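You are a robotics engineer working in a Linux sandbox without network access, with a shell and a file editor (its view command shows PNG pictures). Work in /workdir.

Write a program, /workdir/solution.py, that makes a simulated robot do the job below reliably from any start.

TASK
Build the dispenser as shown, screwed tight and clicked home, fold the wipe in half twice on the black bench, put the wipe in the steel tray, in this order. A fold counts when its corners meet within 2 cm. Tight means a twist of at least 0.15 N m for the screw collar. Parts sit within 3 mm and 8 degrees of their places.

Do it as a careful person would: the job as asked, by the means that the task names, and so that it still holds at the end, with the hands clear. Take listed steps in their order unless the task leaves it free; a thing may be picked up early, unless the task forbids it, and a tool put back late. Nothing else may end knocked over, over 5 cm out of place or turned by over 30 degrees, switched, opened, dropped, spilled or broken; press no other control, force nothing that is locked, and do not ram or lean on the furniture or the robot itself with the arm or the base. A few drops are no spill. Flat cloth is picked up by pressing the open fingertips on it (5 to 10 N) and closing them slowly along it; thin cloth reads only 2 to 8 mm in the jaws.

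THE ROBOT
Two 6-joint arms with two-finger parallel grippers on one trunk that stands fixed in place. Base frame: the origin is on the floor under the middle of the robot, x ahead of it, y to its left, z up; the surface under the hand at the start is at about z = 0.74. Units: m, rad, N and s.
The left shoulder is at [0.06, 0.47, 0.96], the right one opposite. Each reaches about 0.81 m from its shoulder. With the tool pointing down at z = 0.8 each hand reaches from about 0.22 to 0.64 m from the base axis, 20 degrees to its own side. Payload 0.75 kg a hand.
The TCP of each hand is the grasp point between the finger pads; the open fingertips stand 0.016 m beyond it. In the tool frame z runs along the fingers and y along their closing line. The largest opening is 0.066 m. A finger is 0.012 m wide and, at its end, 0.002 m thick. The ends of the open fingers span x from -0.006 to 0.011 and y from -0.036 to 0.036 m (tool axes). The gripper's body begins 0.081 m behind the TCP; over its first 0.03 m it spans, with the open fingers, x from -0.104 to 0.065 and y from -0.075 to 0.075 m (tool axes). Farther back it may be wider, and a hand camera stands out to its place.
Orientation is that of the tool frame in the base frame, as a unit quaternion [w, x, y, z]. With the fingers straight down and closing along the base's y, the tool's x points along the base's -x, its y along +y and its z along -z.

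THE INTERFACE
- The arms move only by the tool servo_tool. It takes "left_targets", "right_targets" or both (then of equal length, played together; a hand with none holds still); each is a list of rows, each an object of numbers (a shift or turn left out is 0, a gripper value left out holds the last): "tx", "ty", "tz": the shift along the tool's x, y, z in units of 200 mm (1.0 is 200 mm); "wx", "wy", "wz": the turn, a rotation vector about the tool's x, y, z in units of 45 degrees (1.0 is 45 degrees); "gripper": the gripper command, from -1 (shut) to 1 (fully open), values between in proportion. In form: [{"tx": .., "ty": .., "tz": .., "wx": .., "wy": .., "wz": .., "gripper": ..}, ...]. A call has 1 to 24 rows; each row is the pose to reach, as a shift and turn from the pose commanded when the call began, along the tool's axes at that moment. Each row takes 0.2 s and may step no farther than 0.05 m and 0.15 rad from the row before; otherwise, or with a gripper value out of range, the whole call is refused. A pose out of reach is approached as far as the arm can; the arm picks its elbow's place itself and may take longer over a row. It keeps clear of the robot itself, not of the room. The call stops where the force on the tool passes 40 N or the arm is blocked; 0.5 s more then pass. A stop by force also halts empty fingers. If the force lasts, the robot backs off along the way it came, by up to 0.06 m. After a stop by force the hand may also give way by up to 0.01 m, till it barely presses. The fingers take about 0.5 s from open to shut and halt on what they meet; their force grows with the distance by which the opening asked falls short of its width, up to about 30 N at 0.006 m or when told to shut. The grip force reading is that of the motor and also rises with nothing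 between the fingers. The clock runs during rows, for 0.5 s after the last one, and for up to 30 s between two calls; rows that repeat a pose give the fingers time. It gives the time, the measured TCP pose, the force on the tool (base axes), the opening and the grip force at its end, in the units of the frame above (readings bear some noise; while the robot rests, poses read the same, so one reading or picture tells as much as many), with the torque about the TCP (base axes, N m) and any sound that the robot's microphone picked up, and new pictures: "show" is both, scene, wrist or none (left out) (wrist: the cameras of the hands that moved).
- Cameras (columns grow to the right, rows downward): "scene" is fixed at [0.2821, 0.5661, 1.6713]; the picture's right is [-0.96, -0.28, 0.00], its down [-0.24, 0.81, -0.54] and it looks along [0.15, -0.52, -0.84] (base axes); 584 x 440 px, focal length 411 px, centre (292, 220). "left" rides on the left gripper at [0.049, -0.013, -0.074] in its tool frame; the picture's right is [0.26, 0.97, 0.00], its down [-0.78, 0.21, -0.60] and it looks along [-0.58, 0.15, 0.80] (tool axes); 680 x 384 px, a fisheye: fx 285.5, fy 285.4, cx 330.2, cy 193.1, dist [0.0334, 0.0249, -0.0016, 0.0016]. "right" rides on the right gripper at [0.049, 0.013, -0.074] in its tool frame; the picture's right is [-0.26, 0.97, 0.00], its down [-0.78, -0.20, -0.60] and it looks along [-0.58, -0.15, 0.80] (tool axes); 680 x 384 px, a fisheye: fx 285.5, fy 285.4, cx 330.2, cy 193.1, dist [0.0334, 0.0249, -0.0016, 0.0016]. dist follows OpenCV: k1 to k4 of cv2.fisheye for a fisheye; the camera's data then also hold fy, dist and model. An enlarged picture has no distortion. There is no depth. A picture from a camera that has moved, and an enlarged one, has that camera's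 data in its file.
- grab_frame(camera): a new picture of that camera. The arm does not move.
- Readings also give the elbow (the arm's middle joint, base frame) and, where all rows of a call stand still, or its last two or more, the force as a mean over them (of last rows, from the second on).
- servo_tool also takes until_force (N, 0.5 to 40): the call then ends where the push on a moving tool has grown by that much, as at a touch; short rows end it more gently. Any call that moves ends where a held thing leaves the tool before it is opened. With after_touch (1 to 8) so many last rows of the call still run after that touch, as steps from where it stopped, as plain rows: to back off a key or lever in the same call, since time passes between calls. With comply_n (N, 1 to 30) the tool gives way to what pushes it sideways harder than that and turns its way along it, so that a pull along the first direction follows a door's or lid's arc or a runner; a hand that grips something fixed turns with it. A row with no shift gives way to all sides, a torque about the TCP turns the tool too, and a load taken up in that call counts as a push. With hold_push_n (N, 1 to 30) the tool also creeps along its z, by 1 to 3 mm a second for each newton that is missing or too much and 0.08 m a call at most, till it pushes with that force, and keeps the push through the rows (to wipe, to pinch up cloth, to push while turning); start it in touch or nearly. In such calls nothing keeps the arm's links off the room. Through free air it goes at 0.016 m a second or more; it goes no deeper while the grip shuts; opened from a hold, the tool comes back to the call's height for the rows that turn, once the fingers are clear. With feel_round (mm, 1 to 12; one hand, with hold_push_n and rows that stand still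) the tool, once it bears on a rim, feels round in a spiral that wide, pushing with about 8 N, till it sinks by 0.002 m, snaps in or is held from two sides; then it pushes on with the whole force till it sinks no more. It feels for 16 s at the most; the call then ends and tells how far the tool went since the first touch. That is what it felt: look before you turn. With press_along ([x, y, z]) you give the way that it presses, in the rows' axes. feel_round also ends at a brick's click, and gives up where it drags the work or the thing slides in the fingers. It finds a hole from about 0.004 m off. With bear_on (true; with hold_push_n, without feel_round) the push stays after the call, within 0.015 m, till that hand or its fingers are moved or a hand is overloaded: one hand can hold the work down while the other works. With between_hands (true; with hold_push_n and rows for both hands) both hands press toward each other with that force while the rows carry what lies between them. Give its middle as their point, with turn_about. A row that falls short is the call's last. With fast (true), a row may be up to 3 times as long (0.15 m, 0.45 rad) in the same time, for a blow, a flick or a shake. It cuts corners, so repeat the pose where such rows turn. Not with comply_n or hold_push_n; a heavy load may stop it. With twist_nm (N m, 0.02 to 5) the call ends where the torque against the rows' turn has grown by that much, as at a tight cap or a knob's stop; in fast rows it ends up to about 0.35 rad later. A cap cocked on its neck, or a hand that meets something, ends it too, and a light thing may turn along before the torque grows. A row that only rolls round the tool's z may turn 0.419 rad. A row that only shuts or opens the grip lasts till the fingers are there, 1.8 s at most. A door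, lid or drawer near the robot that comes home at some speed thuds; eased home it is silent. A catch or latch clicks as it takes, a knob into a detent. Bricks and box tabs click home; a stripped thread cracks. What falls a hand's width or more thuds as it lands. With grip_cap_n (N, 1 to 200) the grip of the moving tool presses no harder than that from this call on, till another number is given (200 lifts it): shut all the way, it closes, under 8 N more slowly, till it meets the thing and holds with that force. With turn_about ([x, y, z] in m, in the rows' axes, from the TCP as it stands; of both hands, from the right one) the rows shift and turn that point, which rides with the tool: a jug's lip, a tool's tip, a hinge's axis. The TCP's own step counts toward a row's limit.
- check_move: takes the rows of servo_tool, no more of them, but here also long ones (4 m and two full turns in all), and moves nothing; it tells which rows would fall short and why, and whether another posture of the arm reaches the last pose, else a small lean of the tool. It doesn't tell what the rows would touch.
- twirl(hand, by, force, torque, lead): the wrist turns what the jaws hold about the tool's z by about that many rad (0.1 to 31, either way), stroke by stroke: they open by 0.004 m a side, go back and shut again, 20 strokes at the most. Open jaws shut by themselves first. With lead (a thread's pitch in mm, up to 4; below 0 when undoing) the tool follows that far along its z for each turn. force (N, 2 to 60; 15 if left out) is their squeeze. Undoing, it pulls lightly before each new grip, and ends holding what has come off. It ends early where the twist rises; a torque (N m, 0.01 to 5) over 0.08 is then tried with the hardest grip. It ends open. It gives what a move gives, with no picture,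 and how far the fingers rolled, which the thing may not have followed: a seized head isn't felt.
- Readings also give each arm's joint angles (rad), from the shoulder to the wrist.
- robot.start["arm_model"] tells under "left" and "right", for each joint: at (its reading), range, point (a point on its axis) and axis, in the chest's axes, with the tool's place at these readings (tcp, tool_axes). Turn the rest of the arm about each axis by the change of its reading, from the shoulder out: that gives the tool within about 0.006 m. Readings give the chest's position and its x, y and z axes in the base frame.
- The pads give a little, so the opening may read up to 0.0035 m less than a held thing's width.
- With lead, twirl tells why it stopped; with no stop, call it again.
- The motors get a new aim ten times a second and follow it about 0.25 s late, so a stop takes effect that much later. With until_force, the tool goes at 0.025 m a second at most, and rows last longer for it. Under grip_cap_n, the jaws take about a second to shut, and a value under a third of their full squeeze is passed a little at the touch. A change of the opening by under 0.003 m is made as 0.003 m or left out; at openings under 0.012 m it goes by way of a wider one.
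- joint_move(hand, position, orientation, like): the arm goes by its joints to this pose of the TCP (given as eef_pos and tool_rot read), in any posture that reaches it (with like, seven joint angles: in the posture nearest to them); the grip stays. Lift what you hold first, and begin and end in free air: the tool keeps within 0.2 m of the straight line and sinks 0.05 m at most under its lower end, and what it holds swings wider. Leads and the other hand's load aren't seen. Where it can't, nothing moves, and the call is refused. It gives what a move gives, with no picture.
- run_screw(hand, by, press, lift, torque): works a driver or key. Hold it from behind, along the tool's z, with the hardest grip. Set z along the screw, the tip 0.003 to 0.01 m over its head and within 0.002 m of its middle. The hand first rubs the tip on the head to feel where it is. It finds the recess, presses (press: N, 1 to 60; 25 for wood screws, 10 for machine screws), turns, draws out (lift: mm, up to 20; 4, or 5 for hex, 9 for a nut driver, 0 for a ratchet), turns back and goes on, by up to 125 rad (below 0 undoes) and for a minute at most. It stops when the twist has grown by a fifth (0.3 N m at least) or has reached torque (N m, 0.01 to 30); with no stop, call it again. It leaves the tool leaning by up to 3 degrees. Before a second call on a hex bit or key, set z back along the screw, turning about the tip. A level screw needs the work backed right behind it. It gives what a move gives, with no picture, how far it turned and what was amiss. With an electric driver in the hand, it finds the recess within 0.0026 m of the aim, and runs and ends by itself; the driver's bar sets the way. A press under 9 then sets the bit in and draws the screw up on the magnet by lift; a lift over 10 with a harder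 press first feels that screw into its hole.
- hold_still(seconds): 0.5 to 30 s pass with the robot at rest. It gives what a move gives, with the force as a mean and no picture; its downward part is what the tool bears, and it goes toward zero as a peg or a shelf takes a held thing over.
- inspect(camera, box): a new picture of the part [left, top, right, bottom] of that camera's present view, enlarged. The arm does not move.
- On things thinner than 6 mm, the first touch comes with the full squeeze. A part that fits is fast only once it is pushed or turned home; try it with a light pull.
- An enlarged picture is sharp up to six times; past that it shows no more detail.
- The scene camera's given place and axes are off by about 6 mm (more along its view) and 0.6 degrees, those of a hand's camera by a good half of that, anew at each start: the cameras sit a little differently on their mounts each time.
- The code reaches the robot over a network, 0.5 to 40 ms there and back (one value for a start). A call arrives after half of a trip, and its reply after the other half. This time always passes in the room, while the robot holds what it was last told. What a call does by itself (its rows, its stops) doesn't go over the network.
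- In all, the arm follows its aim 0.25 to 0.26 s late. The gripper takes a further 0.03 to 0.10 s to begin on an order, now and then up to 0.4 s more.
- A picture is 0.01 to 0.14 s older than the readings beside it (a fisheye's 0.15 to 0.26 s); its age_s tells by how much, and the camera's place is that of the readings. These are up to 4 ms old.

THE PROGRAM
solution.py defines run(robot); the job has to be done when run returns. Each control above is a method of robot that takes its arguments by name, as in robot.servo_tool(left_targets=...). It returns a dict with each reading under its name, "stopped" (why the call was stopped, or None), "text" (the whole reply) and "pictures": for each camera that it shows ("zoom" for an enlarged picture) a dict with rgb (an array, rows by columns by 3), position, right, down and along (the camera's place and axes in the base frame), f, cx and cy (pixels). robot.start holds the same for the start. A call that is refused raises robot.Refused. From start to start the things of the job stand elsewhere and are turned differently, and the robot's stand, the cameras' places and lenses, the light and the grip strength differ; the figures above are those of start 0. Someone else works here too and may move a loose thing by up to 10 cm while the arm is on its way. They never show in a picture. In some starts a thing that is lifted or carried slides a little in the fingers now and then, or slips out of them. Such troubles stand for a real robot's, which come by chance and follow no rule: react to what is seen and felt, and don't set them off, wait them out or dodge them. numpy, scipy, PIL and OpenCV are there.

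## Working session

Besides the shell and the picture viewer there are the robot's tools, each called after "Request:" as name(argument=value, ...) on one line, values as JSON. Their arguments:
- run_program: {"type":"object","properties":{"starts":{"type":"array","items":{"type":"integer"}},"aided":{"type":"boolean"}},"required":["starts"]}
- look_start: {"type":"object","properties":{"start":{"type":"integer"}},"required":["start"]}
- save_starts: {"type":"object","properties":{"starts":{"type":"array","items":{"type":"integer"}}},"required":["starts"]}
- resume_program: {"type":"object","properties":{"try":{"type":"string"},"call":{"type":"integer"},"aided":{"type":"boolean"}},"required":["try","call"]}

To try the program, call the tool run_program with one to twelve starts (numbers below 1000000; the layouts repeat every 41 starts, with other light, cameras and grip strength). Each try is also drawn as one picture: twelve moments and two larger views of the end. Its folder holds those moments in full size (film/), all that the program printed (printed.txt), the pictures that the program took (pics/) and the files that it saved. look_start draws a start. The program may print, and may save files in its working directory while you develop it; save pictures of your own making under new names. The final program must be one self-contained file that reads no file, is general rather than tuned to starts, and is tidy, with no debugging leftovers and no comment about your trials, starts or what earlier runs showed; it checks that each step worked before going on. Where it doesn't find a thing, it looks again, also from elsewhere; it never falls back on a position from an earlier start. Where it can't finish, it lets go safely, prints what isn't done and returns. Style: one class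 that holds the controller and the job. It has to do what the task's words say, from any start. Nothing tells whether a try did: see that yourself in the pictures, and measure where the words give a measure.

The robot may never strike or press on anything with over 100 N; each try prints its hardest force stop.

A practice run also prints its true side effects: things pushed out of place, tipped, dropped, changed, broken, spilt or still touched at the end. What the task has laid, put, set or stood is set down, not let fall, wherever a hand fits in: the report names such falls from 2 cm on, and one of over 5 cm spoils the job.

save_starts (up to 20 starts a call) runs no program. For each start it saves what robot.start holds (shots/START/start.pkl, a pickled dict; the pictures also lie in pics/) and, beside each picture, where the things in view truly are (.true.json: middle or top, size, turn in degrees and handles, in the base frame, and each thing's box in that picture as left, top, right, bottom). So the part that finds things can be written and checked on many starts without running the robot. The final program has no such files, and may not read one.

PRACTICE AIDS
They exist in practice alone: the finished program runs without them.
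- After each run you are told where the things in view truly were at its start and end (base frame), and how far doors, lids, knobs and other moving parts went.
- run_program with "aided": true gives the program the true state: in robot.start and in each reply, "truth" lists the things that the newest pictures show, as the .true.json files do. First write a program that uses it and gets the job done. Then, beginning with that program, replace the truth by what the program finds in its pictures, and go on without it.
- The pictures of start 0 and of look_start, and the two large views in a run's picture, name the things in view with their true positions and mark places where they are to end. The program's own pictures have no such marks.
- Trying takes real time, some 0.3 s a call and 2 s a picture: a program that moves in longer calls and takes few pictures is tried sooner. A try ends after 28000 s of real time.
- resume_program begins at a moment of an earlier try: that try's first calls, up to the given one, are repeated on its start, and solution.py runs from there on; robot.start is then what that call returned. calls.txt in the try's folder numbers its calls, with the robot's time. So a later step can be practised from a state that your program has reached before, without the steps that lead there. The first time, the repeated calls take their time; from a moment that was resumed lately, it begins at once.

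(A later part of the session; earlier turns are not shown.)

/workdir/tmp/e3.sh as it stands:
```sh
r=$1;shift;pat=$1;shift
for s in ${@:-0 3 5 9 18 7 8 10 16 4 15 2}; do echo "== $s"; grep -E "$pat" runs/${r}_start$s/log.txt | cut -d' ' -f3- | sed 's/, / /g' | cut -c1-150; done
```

```bash
cd /workdir && ls && ls src dev && wc -l src/*.py && bash tmp/e3.sh 035 "STACK|!!" 2>&1 | head -150
```

```text
dev
pics
runs
shots
solution.py
src
start0
tmp
tools
dev:
asm1.py
cache.py
cloth1.py
cloth10.py
cloth11.py
cloth12.py
cloth13.py
cloth14.py
cloth15.py
cloth16.py
cloth17.py
cloth2.py
cloth3.py
cloth4.py
cloth5.py
cloth6.py
cloth7.py
cloth8.py
cloth9.py
cloth_util.py
fine1.py
fine2.py
grip1.py
peck1.py
plan1.py
plan2.py
spy.py
survey0.py
util.py

src:
00_head.py
05_shapes.py
06_parts.py
10_class.py
20_arm.py
30_vision.py
40_survey.py
50_plan.py
60_build.py
70_wipe.py
   106 src/00_head.py
    72 src/05_shapes.py
   110 src/06_parts.py
    34 src/10_class.py
   227 src/20_arm.py
   223 src/30_vision.py
   199 src/40_survey.py
   106 src/50_plan.py
   466 src/60_build.py
   388 src/70_wipe.py
  1931 total
== 0
STACK 1 laidl (0 0 1) (1 4 4) max 6 ring 6
STACK 1 laidr (0 0 1) (1 8 1) max 9 ring 9
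STACK 2 downl (-8 5 1) (-1 -1 3) (25 21 28) (22 20 31) max 43 ring 43
STACK 2 laidl (-9 21 1) (-1 -3 2) (10 -5 20) (8 -7 23) max 25 ring 25
STACK 2 smoothC (0 21 1) (-2 -2 1) (-1 -8 4) (-2 -8 6) max 10 ring 10
STACK 2 smoothM (-1 33 1) (-2 -3 1) (-1 -9 4) (-1 -10 6) max 12 ring 12
STACK 2 C #20 c0 (0 0 1) (-2 -3 1) (-1 -9 4) (-1 -10 6) max 12 ring 12
== 3
STACK 1 laidl (0 0 1) (-3 4 8) max 9 ring 9
STACK 1 laidr (0 0 1) (8 9 8) max 14 ring 14
STACK 2 downl (-25 10 1) (1 -2 8) (52 17 27) (54 19 31) max 65 ring 65
STACK 2 laidl (-26 10 1) (1 -4 7) (3 -4 24) (61 19 42) max 76 ring 76
STACK 2 smoothC (-18 8 1) (0 -4 1) (-4 -9 2) (5 -15 10) max 18 ring 18
STACK 2 smoothM (-14 15 1) (0 -6 1) (-3 -10 2) (5 -16 10) max 20 ring 20
STACK 2 C #20 c0 (0 0 1) (0 -6 1) (-3 -10 2) (5 -16 10) max 20 ring 20
== 5
STACK 1 laidl (0 0 1) (-2 5 7) max 9 ring 9
STACK 1 laidr (0 0 1) (13 9 2) max 16 ring 16
STACK 2 downl (-8 8 1) (-3 0 9) (7 22 4) (28 20 32) max 47 ring 47
STACK 2 laidl (-7 9 1) (-5 -1 6) (7 22 4) (11 -14 15) max 37 ring 37
STACK 2 smoothC (-5 9 1) (-5 -1 4) (4 22 4) (8 -16 6) max 38 ring 38
STACK 2 smoothM (-4 14 1) (-5 -1 3) (5 20 4) (9 -19 3) max 40 ring 40
STACK 2 C #20 c0 (0 0 1) (-5 -1 3) (5 20 4) (9 -19 3) max 40 ring 40
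== 9
STACK 1 laidl (0 0 1) (-2 8 6) max 10 ring 10
STACK 1 laidr (0 0 1) (11 7 2) max 13 ring 13
STACK 2 downl (-9 12 1) (9 -8 6) (32 19 22) (31 18 29) max 46 ring 46
STACK 2 laidl (-17 23 1) (7 -8 1) (19 -3 23) (20 -9 17) max 30 ring 28
STACK 2 smoothC (-12 24 1) (7 -8 0) (2 -1 13) (10 -6 4) max 16 ring 16
STACK 2 smoothM (-8 31 1) (6 -8 1) (2 -1 14) (14 -20 0) max 26 ring 26
STACK 2 C #20 c0 (0 0 1) (6 -8 1) (2 -1 14) (14 -20 0) max 26 ring 26
== 18
STACK 1 laidl (0 0 1) (9 7 1) max 11 ring 11
STACK 1 laidr (0 0 1) (14 5 10) max 18 ring 18
  !! servo_tool stopped in row 9 (right hand): the force on the tool passed its limit at 40 N (the readings are from after the stop); the commanded po
  !! servo_tool stopped in row 3 (right hand): the force on the tool passed its limit at 40 N (the readings are from after the stop); the commanded po
STACK 2 downl (-23 12 1) (3 1 3) (37 9 25) (39 9 34) max 52 ring 52
STACK 2 laidl (-24 11 1) (3 1 1) (24 5 20) (22 -2 18) max 31 ring 29
STACK 2 smoothC (-20 16 1) (2 1 1) (14 2 8) (16 -1 9) max 18 ring 18
STACK 2 smoothM (-22 26 1) (2 -1 0) (12 1 9) (12 -17 8) max 23 ring 23
STACK 2 C #20 c0 (0 0 1) (2 -1 0) (12 1 9) (12 -17 8) max 23 ring 23
== 7
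STACK 1 laidl (0 0 1) (2 4 3) max 5 ring 5
STACK 1 laidr (0 0 1) (9 4 1) max 10 ring 10
  !! servo_tool stopped in row 6 (left hand): the held thing left the tool; the commanded pose is now the measured one
  !! servo_tool stopped in row 4 (right hand): the held thing left the tool; the commanded pose is now the measured one
STACK 2 downl (-28 14 1) (3 3 5) (56 11 25) (55 8 31) max 63 ring 63
STACK 2 laidl (-26 11 1) (1 1 2) (18 -2 25) (18 7 25) max 32 ring 32
STACK 2 smoothC (-21 8 1) (2 1 4) (8 -4 9) (8 4 10) max 14 ring 14
STACK 2 smoothM (-21 20 1) (3 0 4) (8 -5 8) (8 3 9) max 13 ring 13
STACK 2 C #20 c0 (0 0 1) (3 0 4) (8 -5 8) (8 3 9) max 13 ring 13
== 8
STACK 1 laidl (0 0 1) (15 0 2) max 15 ring 15
STACK 1 laidr (0 0 1) (10 16 1) max 19 ring 19
STACK 2 downl (-38 19 1) (5 18 11) (56 6 30) (59 7 43) max 74 ring 74
STACK 2 laidl (-38 19 1) (4 20 11) (16 -14 26) (17 -22 29) max 47 ring 40
STACK 2 smoothC (-40 24 1) (5 24 9) (7 -13 8) (8 -24 5) max 48 ring 37
STACK 2 smoothM (-40 26 1) (4 24 9) (7 -14 5) (8 -28 3) max 52 ring 38
STACK 2 C #20 c0 (0 0 1) (4 24 9) (7 -14 5) (8 -28 3) max 52 ring 38
== 10
STACK 1 laidl (0 0 1) (4 7 4) max 9 ring 9
STACK 1 laidr (0 0 1) (5 7 5) max 10 ring 10
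STACK 2 downl (-19 6 1) (0 0 5) (42 18 40) (44 21 46) max 67 ring 67
STACK 2 laidl (-19 5 1) (0 -1 2) (2 -5 15) (1 0 22) max 22 ring 22
STACK 2 smoothC (-14 8 1) (1 -3 0) (0 -7 2) (-5 -5 6) max 9 ring 9
STACK 2 smoothM (-18 19 1) (1 -3 0) (-1 -7 2) (-3 -9 6) max 11 ring 11
STACK 2 C #20 c0 (0 0 1) (1 -3 0) (-1 -7 2) (-3 -9 6) max 11 ring 11
== 16
STACK 1 laidl (0 0 1) (0 11 16) max 20 ring 20
STACK 1 laidr (0 0 1) (2 9 1) max 9 ring 9
STACK 2 downl (-24 -2 1) (10 4 21) (45 37 35) (41 36 34) max 68 ring 64
STACK 2 laidl (-26 -6 1) (7 -4 15) (18 3 59) (67 54 29) max 90 ring 90
STACK 2 smoothC (-11 -7 1) (1 -6 6) (15 -46 10) (61 -4 37) max 71 ring 71
STACK 2 smoothM (-3 -3 1) (2 -8 6) (16 -46 11) (61 -6 38) max 72 ring 72
STACK 2 C #20 c0 (0 0 1) (2 -8 5) (16 -46 11) (61 -6 38) max 72 ring 72
== 4
STACK 1 laidl (0 0 1) (11 2 1) max 11 ring 11
STACK 1 laidr (0 0 1) (8 7 1) max 11 ring 11
  !! servo_tool stopped in row 13 (left hand): the held thing left the tool; the commanded pose is now the measured one
STACK 2 downl (-23 5 1) (-3 -1 7) (30 6 24) (50 12 38) max 64 ring 64
STACK 2 laidl (-23 5 1) (-2 -2 7) (18 18 31) (73 18 22) max 79 ring 78
STACK 2 smoothC (-26 13 1) (-3 -4 0) (-6 0 6) (-4 -10 17) max 20 ring 20
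STACK 2 smoothM (-26 22 1) (-3 -5 0) (-8 3 4) (-7 -9 15) max 19 ring 19
STACK 2 C #20 c0 (0 0 1) (-3 -5 0) (-8 3 4) (-7 -9 15) max 19 ring 19
== 15
STACK 1 laidl (0 0 1) (5 9 6) max 12 ring 12
STACK 1 laidr (0 0 1) (14 4 2) max 15 ring 15
STACK 2 downl (-15 11 1) (3 6 6) (33 14 21) (38 13 29) max 50 ring 50
STACK 2 laidl (-16 14 1) (4 4 3) (9 9 18) (16 -2 20) max 25 ring 25
STACK 2 smoothC (-8 12 1) (3 4 1) (2 10 12) (3 1 7) max 16 ring 13
STACK 2 smoothM (-9 17 1) (3 3 1) (3 8 11) (5 -11 5) max 20 ring 20
STACK 2 C #20 c0 (0 0 1) (3 3 1) (3 8 11) (5 -11 5) max 20 ring 20
== 2
STACK 1 laidl (0 0 1) (32 5 1) max 32 ring 32
STACK 1 laidr (0 0 1) (1 9 1) max 9 ring 9
  !! servo_tool heard: thud thud
STACK 2 downl (-20 -7 1) (1 35 13) (46 29 31) (46 31 37) max 67 ring 67
STACK 2 laidl (-20 -7 1) (-2 37 10) (24 1 24) (19 5 22) max 47 ring 47
STACK 2 smoothC (-14 -3 1) (-3 35 10) (18 -8 10) (16 -2 9) max 48 ring 48
STACK 2 smoothM (-14 8 1) (-2 35 9) (18 -9 10) (17 -2 8) max 48 ring 48
STACK 2 C #20 c0 (0 0 1) (-2 35 9) (18 -9 10) (17 -2 8) max 48 ring 48
```

```bash
cd /workdir && cat src/70_wipe.py
```

```text
    # ------------------------------------------------------------------ seeing the wipe

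    @staticmethod
    def paleness(view, colours):
        """How much brighter and bluer than the bench in a view these colours are: about 1 for the wipe."""
        pixels = view.rgb[::4, ::4].reshape(-1, 3)
        share = pixels[:, 1] / np.percentile(pixels[:, 1], 98)
        ratios = np.log((colours + 5) / (np.median(pixels[np.abs(share - 0.48) < 0.17], axis=0) + 5))
        red, green, blue = np.moveaxis(ratios, -1, 0)
        return np.maximum(green, 0.1 * green) + 1.4 * np.maximum(green + blue - 2 * red, 0)

    def cloth(self, views, centre, reach, cell):
        """Points of the largest pale patch on the bench within reach of a centre, and points seen to be bare."""
        counts = np.full(2, 4 * int(reach / cell / 2))
        origin = centre[:2] - (counts - 1) * cell / 2
        points = np.dstack([origin + np.moveaxis(np.indices(counts), 0, 2) * cell, np.full(counts, BENCH)])
        votes = 0
        for view in views:
            image, weight = self.chart(view, origin, cell, counts, BENCH + 0.003)
            votes += weight * np.sign(self.paleness(view, cv2.GaussianBlur(image, (0, 0), 0.8)) - 0.5)
        free = (self.room_at(points) > 0) & (np.abs(apply(inverse(self.places['tray'].pose), points)).max(2) > 0.112)
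        patches, _ = ndimage.label(ndimage.binary_opening((votes > 0) & free))
        return points[patches == np.bincount(patches.ravel(), minlength=2)[1:].argmax() + 1], points[votes < 0]

    def find_wipe(self):
        """Look down on the wipe and renew the places of its corners."""
        arm, centre = self.right, self.wipe.mean(0)
        way = azimuth(centre - arm.shoulder)
        spot = arm.shoulder + heading(way) * np.clip(norm((centre - arm.shoulder)[:2]) - 0.12, 0.3, 0.45)
        self.park(self.left)
        views = self.tour(arm, [(*spot[:2], 0.97, way + yaw, lean, way) for yaw, lean in ((0.6, 0), (0, -0.35), (-0.6, 0))])
        points, _ = self.cloth(views, centre, 0.32, 0.002)
        self.show_cloth('wipe', views, centre, 0.32, 0.002, points)  # dev
        first = self.bisector(self.corner(self.wipe, 0, 1)) + np.pi
        first += wrap(np.radians(cv2.minAreaRect(points[:, :2].astype(np.float32))[2] + 45) - first, np.pi / 2)
        step = -np.sign(np.linalg.det(self.corner(self.wipe, 0, 1))) * np.pi / 2
        self.wipe = np.array([self.apex(points, heading(first + i * step)) for i in range(4)])

    @staticmethod
    def apex(points, outward):
        """Where the two edges meet that bound the points at a right-angled corner."""
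        sides = [heading(azimuth(outward) + way * np.pi / 4) for way in (-1, 1)]
        near = points[points @ outward > (points @ outward).max() - 0.018]
        return Z * BENCH + sum(side * np.percentile(near @ side, 99) for side in sides)

    def find_corner(self, arm, corner, reach):
        """How far from its supposed place the hand's camera shows a corner of the wipe, or None if it doesn't."""
        view, point = self.look(arm), corner[:3, 3]
        points, bare = self.cloth([view], point, reach + 0.025, 0.001)
        self.show_cloth('corner', [view], point, reach + 0.025, 0.001, points, corner)  # dev
        if len(points) < 300:
            return None
        apex = self.apex(points, -heading(self.bisector(corner)))
        return apex - point if np.sum(norm(bare - apex) < 0.015) > 300 and norm(apex - point) < reach else None

    # ------------------------------------------------------------------ planning for the wipe

    @staticmethod
    def corner(outline, index, other):
        """The frame of a corner of an outline: its y runs along the edge to the other corner, its x along the second."""
        edges = unit(outline[[(2 * index - other) % 4, other % 4]] - outline[index])
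        return pose(outline[index], np.vstack([edges, Z]).T)

    @staticmethod
    def bisector(corner):
        return azimuth(corner[:, 0] + corner[:, 1])

    @staticmethod
    def tiptoe(point, yaws, leans):
        """Tool poses with the fingertips at a point; a lean is a level vector, as long as the fingers lean that way."""
        T = np.zeros((*np.shape(leans)[:-1], 4, 4)) + np.eye(4)
        turns = Rotation.from_rotvec(np.cross(leans, Z)) * Rotation.from_rotvec(np.multiply.outer(yaws, Z))
        T[..., :3, :3] = turns.as_matrix() @ downward(0)
        return shifted(T, point - T[..., :3, :3] @ TIP + Z * 0.005 * np.abs(T[..., 2, :1]))

    def map_room(self):
        """Note for each cell over the bench how far it is from the nearest thing."""
        tops, rim = np.full(MAP_SIZE[:2], -1), apply(self.places['tray'].pose, resample(FORMS['tray'].lines[0], CELL)[0])
        cells = np.clip(np.round((np.vstack([self.obstacles('tray'), rim]) - MAP_ORIGIN) / CELL).astype(int), 0, MAP_SIZE - 1)
        np.maximum.at(tops, tuple(cells[:, :2].T), cells[:, 2])
        self.room = ndimage.distance_transform_edt(ndimage.grey_closing(tops, 5)[..., None] < np.arange(MAP_SIZE[2])) * CELL

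    def room_at(self, points):
        cells = np.clip(((points - MAP_ORIGIN) / CELL + 0.5).astype(int), 0, MAP_SIZE - 1)
        return self.room[cells[..., 0], cells[..., 1], cells[..., 2]]

    def stance(self, arm, corner, gap, spots, yaws, leans, costs, opening=0.02):
        """The cheapest of these yaws and leans with which the fingertips can stand at spots in a corner's frame.

        The hand keeps within gap of the fingertips on the side of the other hand.
        """
        probes, yaws = HAND_PROBES[:, :3] + np.outer(HAND_PROBES[:, 4], Y * opening), yaws + np.zeros(len(leans))
        for point in apply(corner, spots):
            T = self.tiptoe(point, yaws, leans)
            q, strain = self.joints(arm, T), self.strain(arm, T)
            costs = costs + strain ** 2 + 100 * (strain > 0.95) * strain + 100 * (np.abs(q[:, 5] - q[:, 0] + yaws) > np.pi)
            chosen = costs < costs.min() + 50
            T, q, yaws, leans, costs = (each[chosen] for each in (T, q, yaws, leans, costs))
            hand = probes @ T[:, :3, :3].transpose(0, 2, 1) + T[:, None, :3, 3]
            pitch = q[:, 1:3].sum(1, keepdims=True)
            forearm = (T[:, :3, 3] - arm.lengths[2] * T[:, :3, 2]
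                       - np.arange(0, 0.25, 0.04)[:, None, None] * (heading(q[:, 0]) * np.sin(pitch) + Z * np.cos(pitch)))
            room = np.minimum((self.room_at(hand) - HAND_PROBES[:, 3]).min(1), self.room_at(forearm).min(0) - 0.05)
            room = np.minimum(room, gap - ((hand - point) @ corner[:3, 1]).max(1))
            floor = (hand[..., 2] - HAND_PROBES[:, 3]).min(1) - BENCH + 0.012
            lack = np.maximum(0, -np.minimum(room, floor))
            costs = costs + 0.5 * np.exp(-np.maximum(room, 0) / 0.01) + 100 * (lack > 0) + 1e4 * lack
        best = costs.argmin()
        return Record(arm=arm, point=apply(corner, spots[0]), yaw=yaws[best], lean=leans[best], cost=costs[best])

    def pinching(self, route):
        """The stance for pinching the wipe at the start of a route, with both fingertips down."""
        style, (skews, tilts) = route.style, np.mgrid[-0.2:0.2:3j, -1:1:41j].reshape(2, -1)
        spots, leans = np.outer([style.bite, style.bite + style.slide], X + Y), heading(route.yaw + skews) * tilts[:, None]
        costs = 2.5 * norm(leans - heading(self.bisector(route.source)) * style.lean) ** 2 + 12 * skews ** 2
        return self.stance(route.arm, route.source, style.gap, spots, route.yaw + skews, leans, costs, style.opening)

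    def passing(self, route, stop, twists=(0,), watch=False):
        """The stance at a stop of a hand's route; with watch, its camera shows the bench round the target."""
        target, pinch, (*spot, swivel, over, care) = route.target, route.pinch, stop
        side = np.sign(np.linalg.det(target))
        wanted = (turn(Z * (route.turn + side * swivel)) @ turn(np.cross(Z, route.source[:3, 0]) * over)
                  @ self.tiptoe(0, pinch.yaw, pinch.lean)[:3, :3])
        rest, rough = downward(0) @ wanted.T @ TILTS, pinch.yaw + route.turn + side * (swivel + 0.62 * over)
        yaws = rough + np.clip(wrap(azimuth(rest[:, 0] + np.cross(rest[:, 1], Z)) - rough), -0.5, 0.5)
        yaws, leans = np.add.outer(twists, yaws).ravel(), np.tile(LEANS, (len(twists), 1))
        T = self.tiptoe(apply(target, spot), yaws, leans)
        costs = care * np.arccos(np.clip((np.sum(T[:, :3, :3] * wanted, (1, 2)) - 1) / 2, -1, 1)) ** 2
        costs += 3 * np.repeat(twists, len(LEANS)) ** 2
        if watch:
            here, around = self.tool(route.arm), apply(target, lathe((0, 15), (0, 40))[::6])
            around = apply(here, (around - T[:, None, :3, 3]) @ T[:, :3, :3]).reshape(-1, 3)
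            costs -= 5 * self.in_sight(self.imagine(route.arm, here), around).reshape(len(T), -1).mean(1)
        stance = self.stance(route.arm, target, route.style.gap, [spot], yaws, leans, costs)
        bend = np.abs(turn_vector(self.tiptoe(0, stance.yaw, stance.lean)[:3, :3] @ wanted.T) @ target[:3, 1::-1])
        stance.rest = np.degrees(bend)  # dev
        return self.displaced(stance, target[:3, :2] @ bend * route.style.drift)

    def plan_route(self, arm, source, target, style, limit):
        """How a hand, either way round, can bring a part of the wipe from source to target at a cost under the limit."""
        best, way = Record(cost=np.inf), azimuth(source[:3, 3] - arm.shoulder)
        for yaw in way + wrap(self.bisector(source) - way + np.array([0, np.pi] * int(limit > 0))):
            route = Record(arm=arm, source=source, target=target, style=style, yaw=yaw,
                           turn=wrap(azimuth(target[:, 1]) - azimuth(source[:, 1])))
            route.pinch, ends = self.pinching(route), [stops[-1] for stops, _, _ in style.legs]
            route.cost = route.pinch.cost
            route.cost += self.bias(route)  # dev
            for stop in (ends[-1], *ends[:-1][:2]):
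                if route.cost < min(limit, best.cost):
                    route.cost += self.passing(route, stop).cost
            if route.cost < min(limit, best.cost):
                best = route
        return best

    def plan_routes(self, before, after, sources, targets, style, limit):
        """How both hands can bring two corners of one outline to two corners of another."""
        plan = Record(cost=0, routes=[])
        for arm, way in zip(self.arms, (1, -1)):
            plan.routes.append(self.plan_route(arm, self.corner(before, *sources[::way]), self.corner(after, *targets[::way]),
                                               style, limit - plan.cost))
            plan.cost += plan.routes[-1].cost
        return plan

    def spare_room(self, outline):
        """How far the wipe would lie from the things on the bench and from its front edge."""
        rim = resample(outline, 0.015)[0]
        return min(self.room_at(rim).min(), outline[:, 0].min() - self.places['nest'].pose[0, 3] + NEST_SETBACK)

    def plan_laying(self, outline, limit=100):
        """How to draw the folded wipe by its closed corner over the rim of the tray and into its middle."""
        best, tray, source = Record(cost=np.inf), self.places['tray'].pose, self.corner(outline, 2, 3)
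        for way in np.pi / 2 + wrap(azimuth(tray[:, 0]), np.pi / 2) + np.array([-0.6, 0.6]):
            change = wrap(way - self.bisector(source))
            target = pose(tray[:3, 3] - heading(way) * 0.105, turn(Z * change) @ source[:3, :3])
            tail = apply(source, (0.07, 0.07, 0)) - target[:3, 3]
            cost = 2 * change ** 2 + 30 * np.cross(tail, heading(way))[2] ** 2
            route = self.plan_route(self.right, source, target, TRAY_LAYING, min(limit, best.cost) - cost)
            if route.cost < np.inf:
                best = Record(cost=cost + route.cost, routes=[route], result=apply(target @ inverse(source), outline))
        return best

    def plan_second_fold(self, outline, limit=100):
        """How to turn one end of the halved wipe over onto the other; corners 0 and 1 are those of its open side."""
        best = Record(cost=np.inf)
        for end, haul in product(([0, 3], [1, 2]), HAULS):
            sources = sorted(end, key=lambda i: -outline[i, 1])
            targets = [i ^ 1 for i in sources]
            after = outline + unit(outline[sources[0]] - outline[targets[0]]) * haul
            after[sources] = (after[sources] + after[targets]) / 2
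            room = self.spare_room(after)
            if room > 0.008:
                result, bound = after[sorted(targets) + end[::-1]], min(limit, best.cost)
                cost = 0.02 / room + self.plan_laying(result, bound).cost
                plan = self.plan_routes(outline, after, sources, targets, SECOND_FOLD, bound - cost)
                if plan.cost < np.inf:
                    best = Record(cost=cost + plan.cost, routes=plan.routes[::1 if sources == end else -1], result=result)
        return best

    def plan_first_fold(self, outline):
        """How to lift the open wipe by one side, lay half of it down and bring that side back onto the other."""
        best, places = Record(cost=100), []
        for x, y, yaw in np.mgrid[0.22:0.62:0.02, -0.24:0.2:0.02, -np.pi:np.pi:np.pi / 12].reshape(3, -1).T:
            after = apply(pose((x, y, BENCH), turn(Z * yaw)), HALVED)
            room = self.spare_room(after)
            if room > 0.015:
                places.append((0.04 / room, after))
        for cost, after in sorted(places, key=lambda place: norm(place[1].mean(0)[:2] - [0.45, 0]))[:500]:
            cost += self.plan_second_fold(after, best.cost - cost).cost
            for i in range(4):
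                sources, targets = ([i, (i + 1) % 4], [0, 1]) if outline[i, 1] > outline[(i + 1) % 4, 1] else ([(i + 1) % 4, i], [1, 0])
                change = wrap(azimuth(after[1] - after[0]) - azimuth(outline[(i + 1) % 4] - outline[i]))
                if abs(change) < 2.0 and cost < best.cost:
                    plan = self.plan_routes(outline, after, sources, targets, FIRST_FOLD, best.cost - cost)
                    if plan.cost + cost < best.cost:
                        best = Record(cost=plan.cost + cost, routes=plan.routes, result=after)
        return best

    # ------------------------------------------------------------------ handling the wipe

    @staticmethod
    def displaced(stance, shift):
        return Record(**{**vars(stance), 'point': stance.point + shift})

    def touch_down(self, arm, goal):
        """Set the open fingertips on the bench and bear on them."""
        self.move(arm, shifted(goal, Z * 0.012), speed=0.01, relax=True)
        self.settle(arm, shifted(goal, Z * 0.012), TIP, 0.0015)
        self.move(arm, shifted(goal, -Z * 0.001), speed=0.005, free=False, steady=True)
        for _ in range(4):
            before = self.tool(arm)
            self.press(arm, TIP, 4)
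            self.note('touch', arm.name, offset(goal, before, TIP)[:3], offset(goal, self.tool(arm), TIP)[:3], 'roll', self.tool(arm)[2, 1], arm.force)  # dev
            if offset(before, self.tool(arm), TIP)[2] > -0.0012:
                break

    def gather(self, routes):
        """Shut the jaws slowly along the bench, giving way inward as the corners rise between them."""
        starts = [self.tool(route.arm) for route in routes]
        for _ in range(4):
            widths, moves = np.r_[np.arange(0, max(route.arm.width for route in routes), 0.005)[::-1], 0, 0], []
            for route, start in zip(routes, starts):
                arm, slide = route.arm, route.source[:3, :3] @ (X + Y) * route.style.slide
                openings = np.minimum(widths, arm.width)
                path = [self.joints(arm, shifted(start, slide * (1 - opening / route.style.opening))) for opening in openings]
                moves.append((arm, path + self.loading(arm, TIP, 3), openings))
            if not self.drive(moves, free=False, steady=True, grip_cap_n=200)['stopped']:
                break

    def posture(self, stance):
        return self.joints(stance.arm, self.tiptoe(stance.point, stance.yaw, stance.lean))

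    def carry(self, stops, speed=0.016):
        """Move the hands together through the stops, each a list of stances; the fingertips go straight."""
        arms, postures, rows = [stance.arm for stance in stops[0]], np.array([list(map(self.posture, stop)) for stop in stops]), []
        for before, after in zip(postures, postures[1:]):
            ends = [(self.tool(arm, a), self.tool(arm, b)) for arm, a, b in zip(arms, before, after)]
            for share in self.eased(max(max(norm(offset(A, B, TIP)[:3]) / speed, angle_between(A, B) / max(0.08, 2.4 * speed)) for A, B in ends)):
                poses = map(self.tool, arms, before + share * (after - before))
                rows.append([self.joints(arm, shifted(T, apply(A + share * (B - A) - T, TIP))) for arm, T, (A, B) in zip(arms, poses, ends)])
        paths = np.swapaxes(rows, 0, 1)
        for _ in range(4):
            if not self.drive([(arm, path, None) for arm, path in zip(arms, paths)], free=False)['stopped']:
                return
            paths = paths[:, sum(norm(path - arm.q) for arm, path in zip(arms, paths)).argmin():]
        raise Mishap('a hand is blocked')

    def follow(self, routes, leg):
        """Move the hands through a leg of their routes; if they are to look then, their cameras end on the targets."""
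        ways = []
        for route in routes:
            (*stops, last), speed, reach = route.style.legs[leg]
            ways.append([route.stance] + [self.passing(route, stop, TWISTS) for stop in stops])
            route.stance = self.passing(route, last, TWISTS, reach > 0)
            ways[-1].append(route.stance)
        self.note('stances', *[[(round(s.cost), 'bend', *map(round, s.rest), 'yaw', round(np.degrees(s.yaw)), *(np.linalg.solve(r.target[:3, :3], s.lean)[:2] * 100).round().astype(int).tolist()) for s in way[1:]] for r, way in zip(routes, ways)])  # dev
        self.carry(list(zip(*ways)), speed)
        self.probe('wipe', 'leg')  # dev
        if reach:
            self.aim_at_corners(routes, reach)

    def straddle(self, route):
        """Set a hand's fingertips on either side of what it is to pinch."""
        arm, stance = route.arm, self.pinching(route)
        self.travel(arm, self.tiptoe(stance.point + Z * 0.035, stance.yaw, stance.lean), route.style.opening)
        miss = self.find_corner(arm, route.source, 0.04)
        if miss is not None:
            route.source = shifted(route.source, miss)
        stance = route.stance = route.pinch = self.pinching(route)
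        self.note('stance', arm.name, stance.point, 'yaw', np.degrees(stance.yaw), 'lean', stance.lean @ heading(self.bisector(route.source)), 'cost', stance.cost, 'seen', miss)  # dev
        self.touch_down(arm, self.tiptoe(stance.point, stance.yaw, stance.lean))

    def pinch(self, routes):
        """Take hold of the wipe where the routes begin and lift it a little."""
        for _ in range(4):
            for route in routes:
                self.straddle(route)
            self.probe('wipe', 'set')  # dev
            self.gather(routes)
            self.probe('wipe', 'shut')  # dev
            down = [self.displaced(route.stance, apply(self.tool(route.arm), TIP) - route.stance.point) for route in routes]
            for route, stance in zip(routes, down):
                route.stance = self.displaced(stance, route.source[:3, :3] @ [0.005, 0, 0.035])
            self.carry([down, [route.stance for route in routes]], 0.012)
            for route in routes:
                self.anchor(route.arm)
            self.probe('wipe', 'held')  # dev
            routes = [route for route in routes if not 0.0006 < route.arm.width < 0.012]
            if not routes:
                return
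        raise Mishap("the wipe can't be pinched")

    def release(self, routes):
        """Open the jaws no more than the cloth needs and draw the fingers out of it."""
        for stance in (route.stance for route in routes):
            self.settle(stance.arm, self.tiptoe(stance.point, stance.yaw, stance.lean), TIP, 0.002)
        self.routes = routes  # dev
        self.probe('wipe', 'down')  # dev
        self.call('servo_tool', **{route.arm.name + '_targets': [{'gripper': self.grip_value(route.style.slack)}] * 3 for route in routes})
        for route in routes:
            self.carry([[self.displaced(route.stance, route.target[:3, :3] @ shift)] for shift in (0 * Z, route.style.exit)], 0.01)
        self.probe('wipe', 'laid', [routes[0].arm])  # dev

    def aim_at_corners(self, routes, reach):
        """Look where the corners lie that the held ones are to meet."""
        misses = np.array([self.seen(route, self.find_corner(route.arm, route.target, reach)) for route in routes])
        along = unit(sum(route.target[:3, 0] for route in routes))
        ahead = np.outer(misses @ along, along)
        for route, shift in zip(routes, ahead + routes[0].style.steer * (misses - ahead).mean(0)):
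            route.target = shifted(route.target, shift)

    def bring(self, routes):
        """Pinch the wipe and follow the planned routes."""
        self.routes = routes  # dev
        self.pinch(routes)
        for leg in range(len(routes[0].style.legs)):
            self.follow(routes, leg)

    def plan_smoothing(self, corner):
        """The best stance of either hand for walking along a side of the folded wipe to a corner."""
        spots, options = [(x, 0.02, 0) for x in (0.09, 0.02)], []
        for arm in self.arms:
            way = azimuth(corner[:3, 3] - arm.shoulder)
            for yaw in way + wrap(azimuth(corner[:, 1]) - way + np.array([0, np.pi])):
                leans = np.outer(np.arange(-20, 21) * 0.05, heading(yaw))
                options.append(self.stance(arm, corner, np.inf, spots, yaw, leans, norm(leans) ** 2, 0.058))
        return min(options, key=lambda option: option.cost)

    def smooth(self, corner):
        """Walk the fingertips from the crease to a corner: the rear one pins the wipe while the other strokes ahead."""
        stance, ahead = self.plan_smoothing(corner), -corner[:3, 0]
        arm, openings = stance.arm, np.linspace(0.013, 0.063, 10)
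        start = self.tiptoe(stance.point, stance.yaw, stance.lean)
        self.note('smooth', arm.name, stance.cost, stance.lean)  # dev
        self.make_way(arm, corner)
        self.travel(arm, shifted(start, Z * 0.04), openings[0])
        self.touch_down(arm, shifted(start, Z * 0.003))
        rear = stance.point - ahead * openings[0] / 2
        for step in range(3):
            way = 1 - 2 * (step % 2)
            pin = rear + ahead * (step // 2 * np.ptp(openings) + step % 2 * openings[-1])
            pin[2] = BENCH + offset(start, self.tool(arm), TIP)[2] - abs(self.tool(arm)[2, 1]) * arm.width / 2 - 0.001
            widths = np.pad(openings[::way], 1, 'edge')
            path = [self.joints(arm, turned(shifted(start, pin - stance.point + ahead * way * width / 2), np.cross(ahead, Z) * way * 0.08, pin))
                    for width in widths]
            self.drive([(arm, path + self.loading(arm, TIP, 3), widths)], free=False)
            T = self.tool(arm)  # dev
            self.note('walk', step, *sorted([apply(inverse(corner) @ T, TIP + Y * s * arm.width / 2) for s in (1, -1)], key=lambda p: -p[0]), arm.force)  # dev
        self.rise(arm, 0.04)

    def peering(self, corner, arms):
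        """The best stance for looking at a corner from outside, where the edges of its layers show."""
        options, inward = [], self.bisector(corner)
        for arm in arms:
            way = azimuth(corner[:3, 3] - arm.shoulder)
            for skew in (-0.5, 0, 0.5):
                costs = 4 * norm(LEANS - 0.3 * heading(inward)) ** 2 + 2 * skew ** 2
                options.append(self.stance(arm, corner, np.inf, [(-0.015, -0.015, 0.035)], way + wrap(inward + skew - way), LEANS, costs, OPENING))
        return min(options, key=lambda option: option.cost)

    def make_way(self, arm, corner):
        """Take the other hand away if it is near a corner where this one is to work."""
        other = self.arms[arm is self.left]
        if norm(self.tool(other)[:3, 3] - corner[:3, 3]) < 0.27:
            self.park(other)

    def show_cloth(self, *words): pass  # dev
    def bias(self, route): return 0  # dev
```

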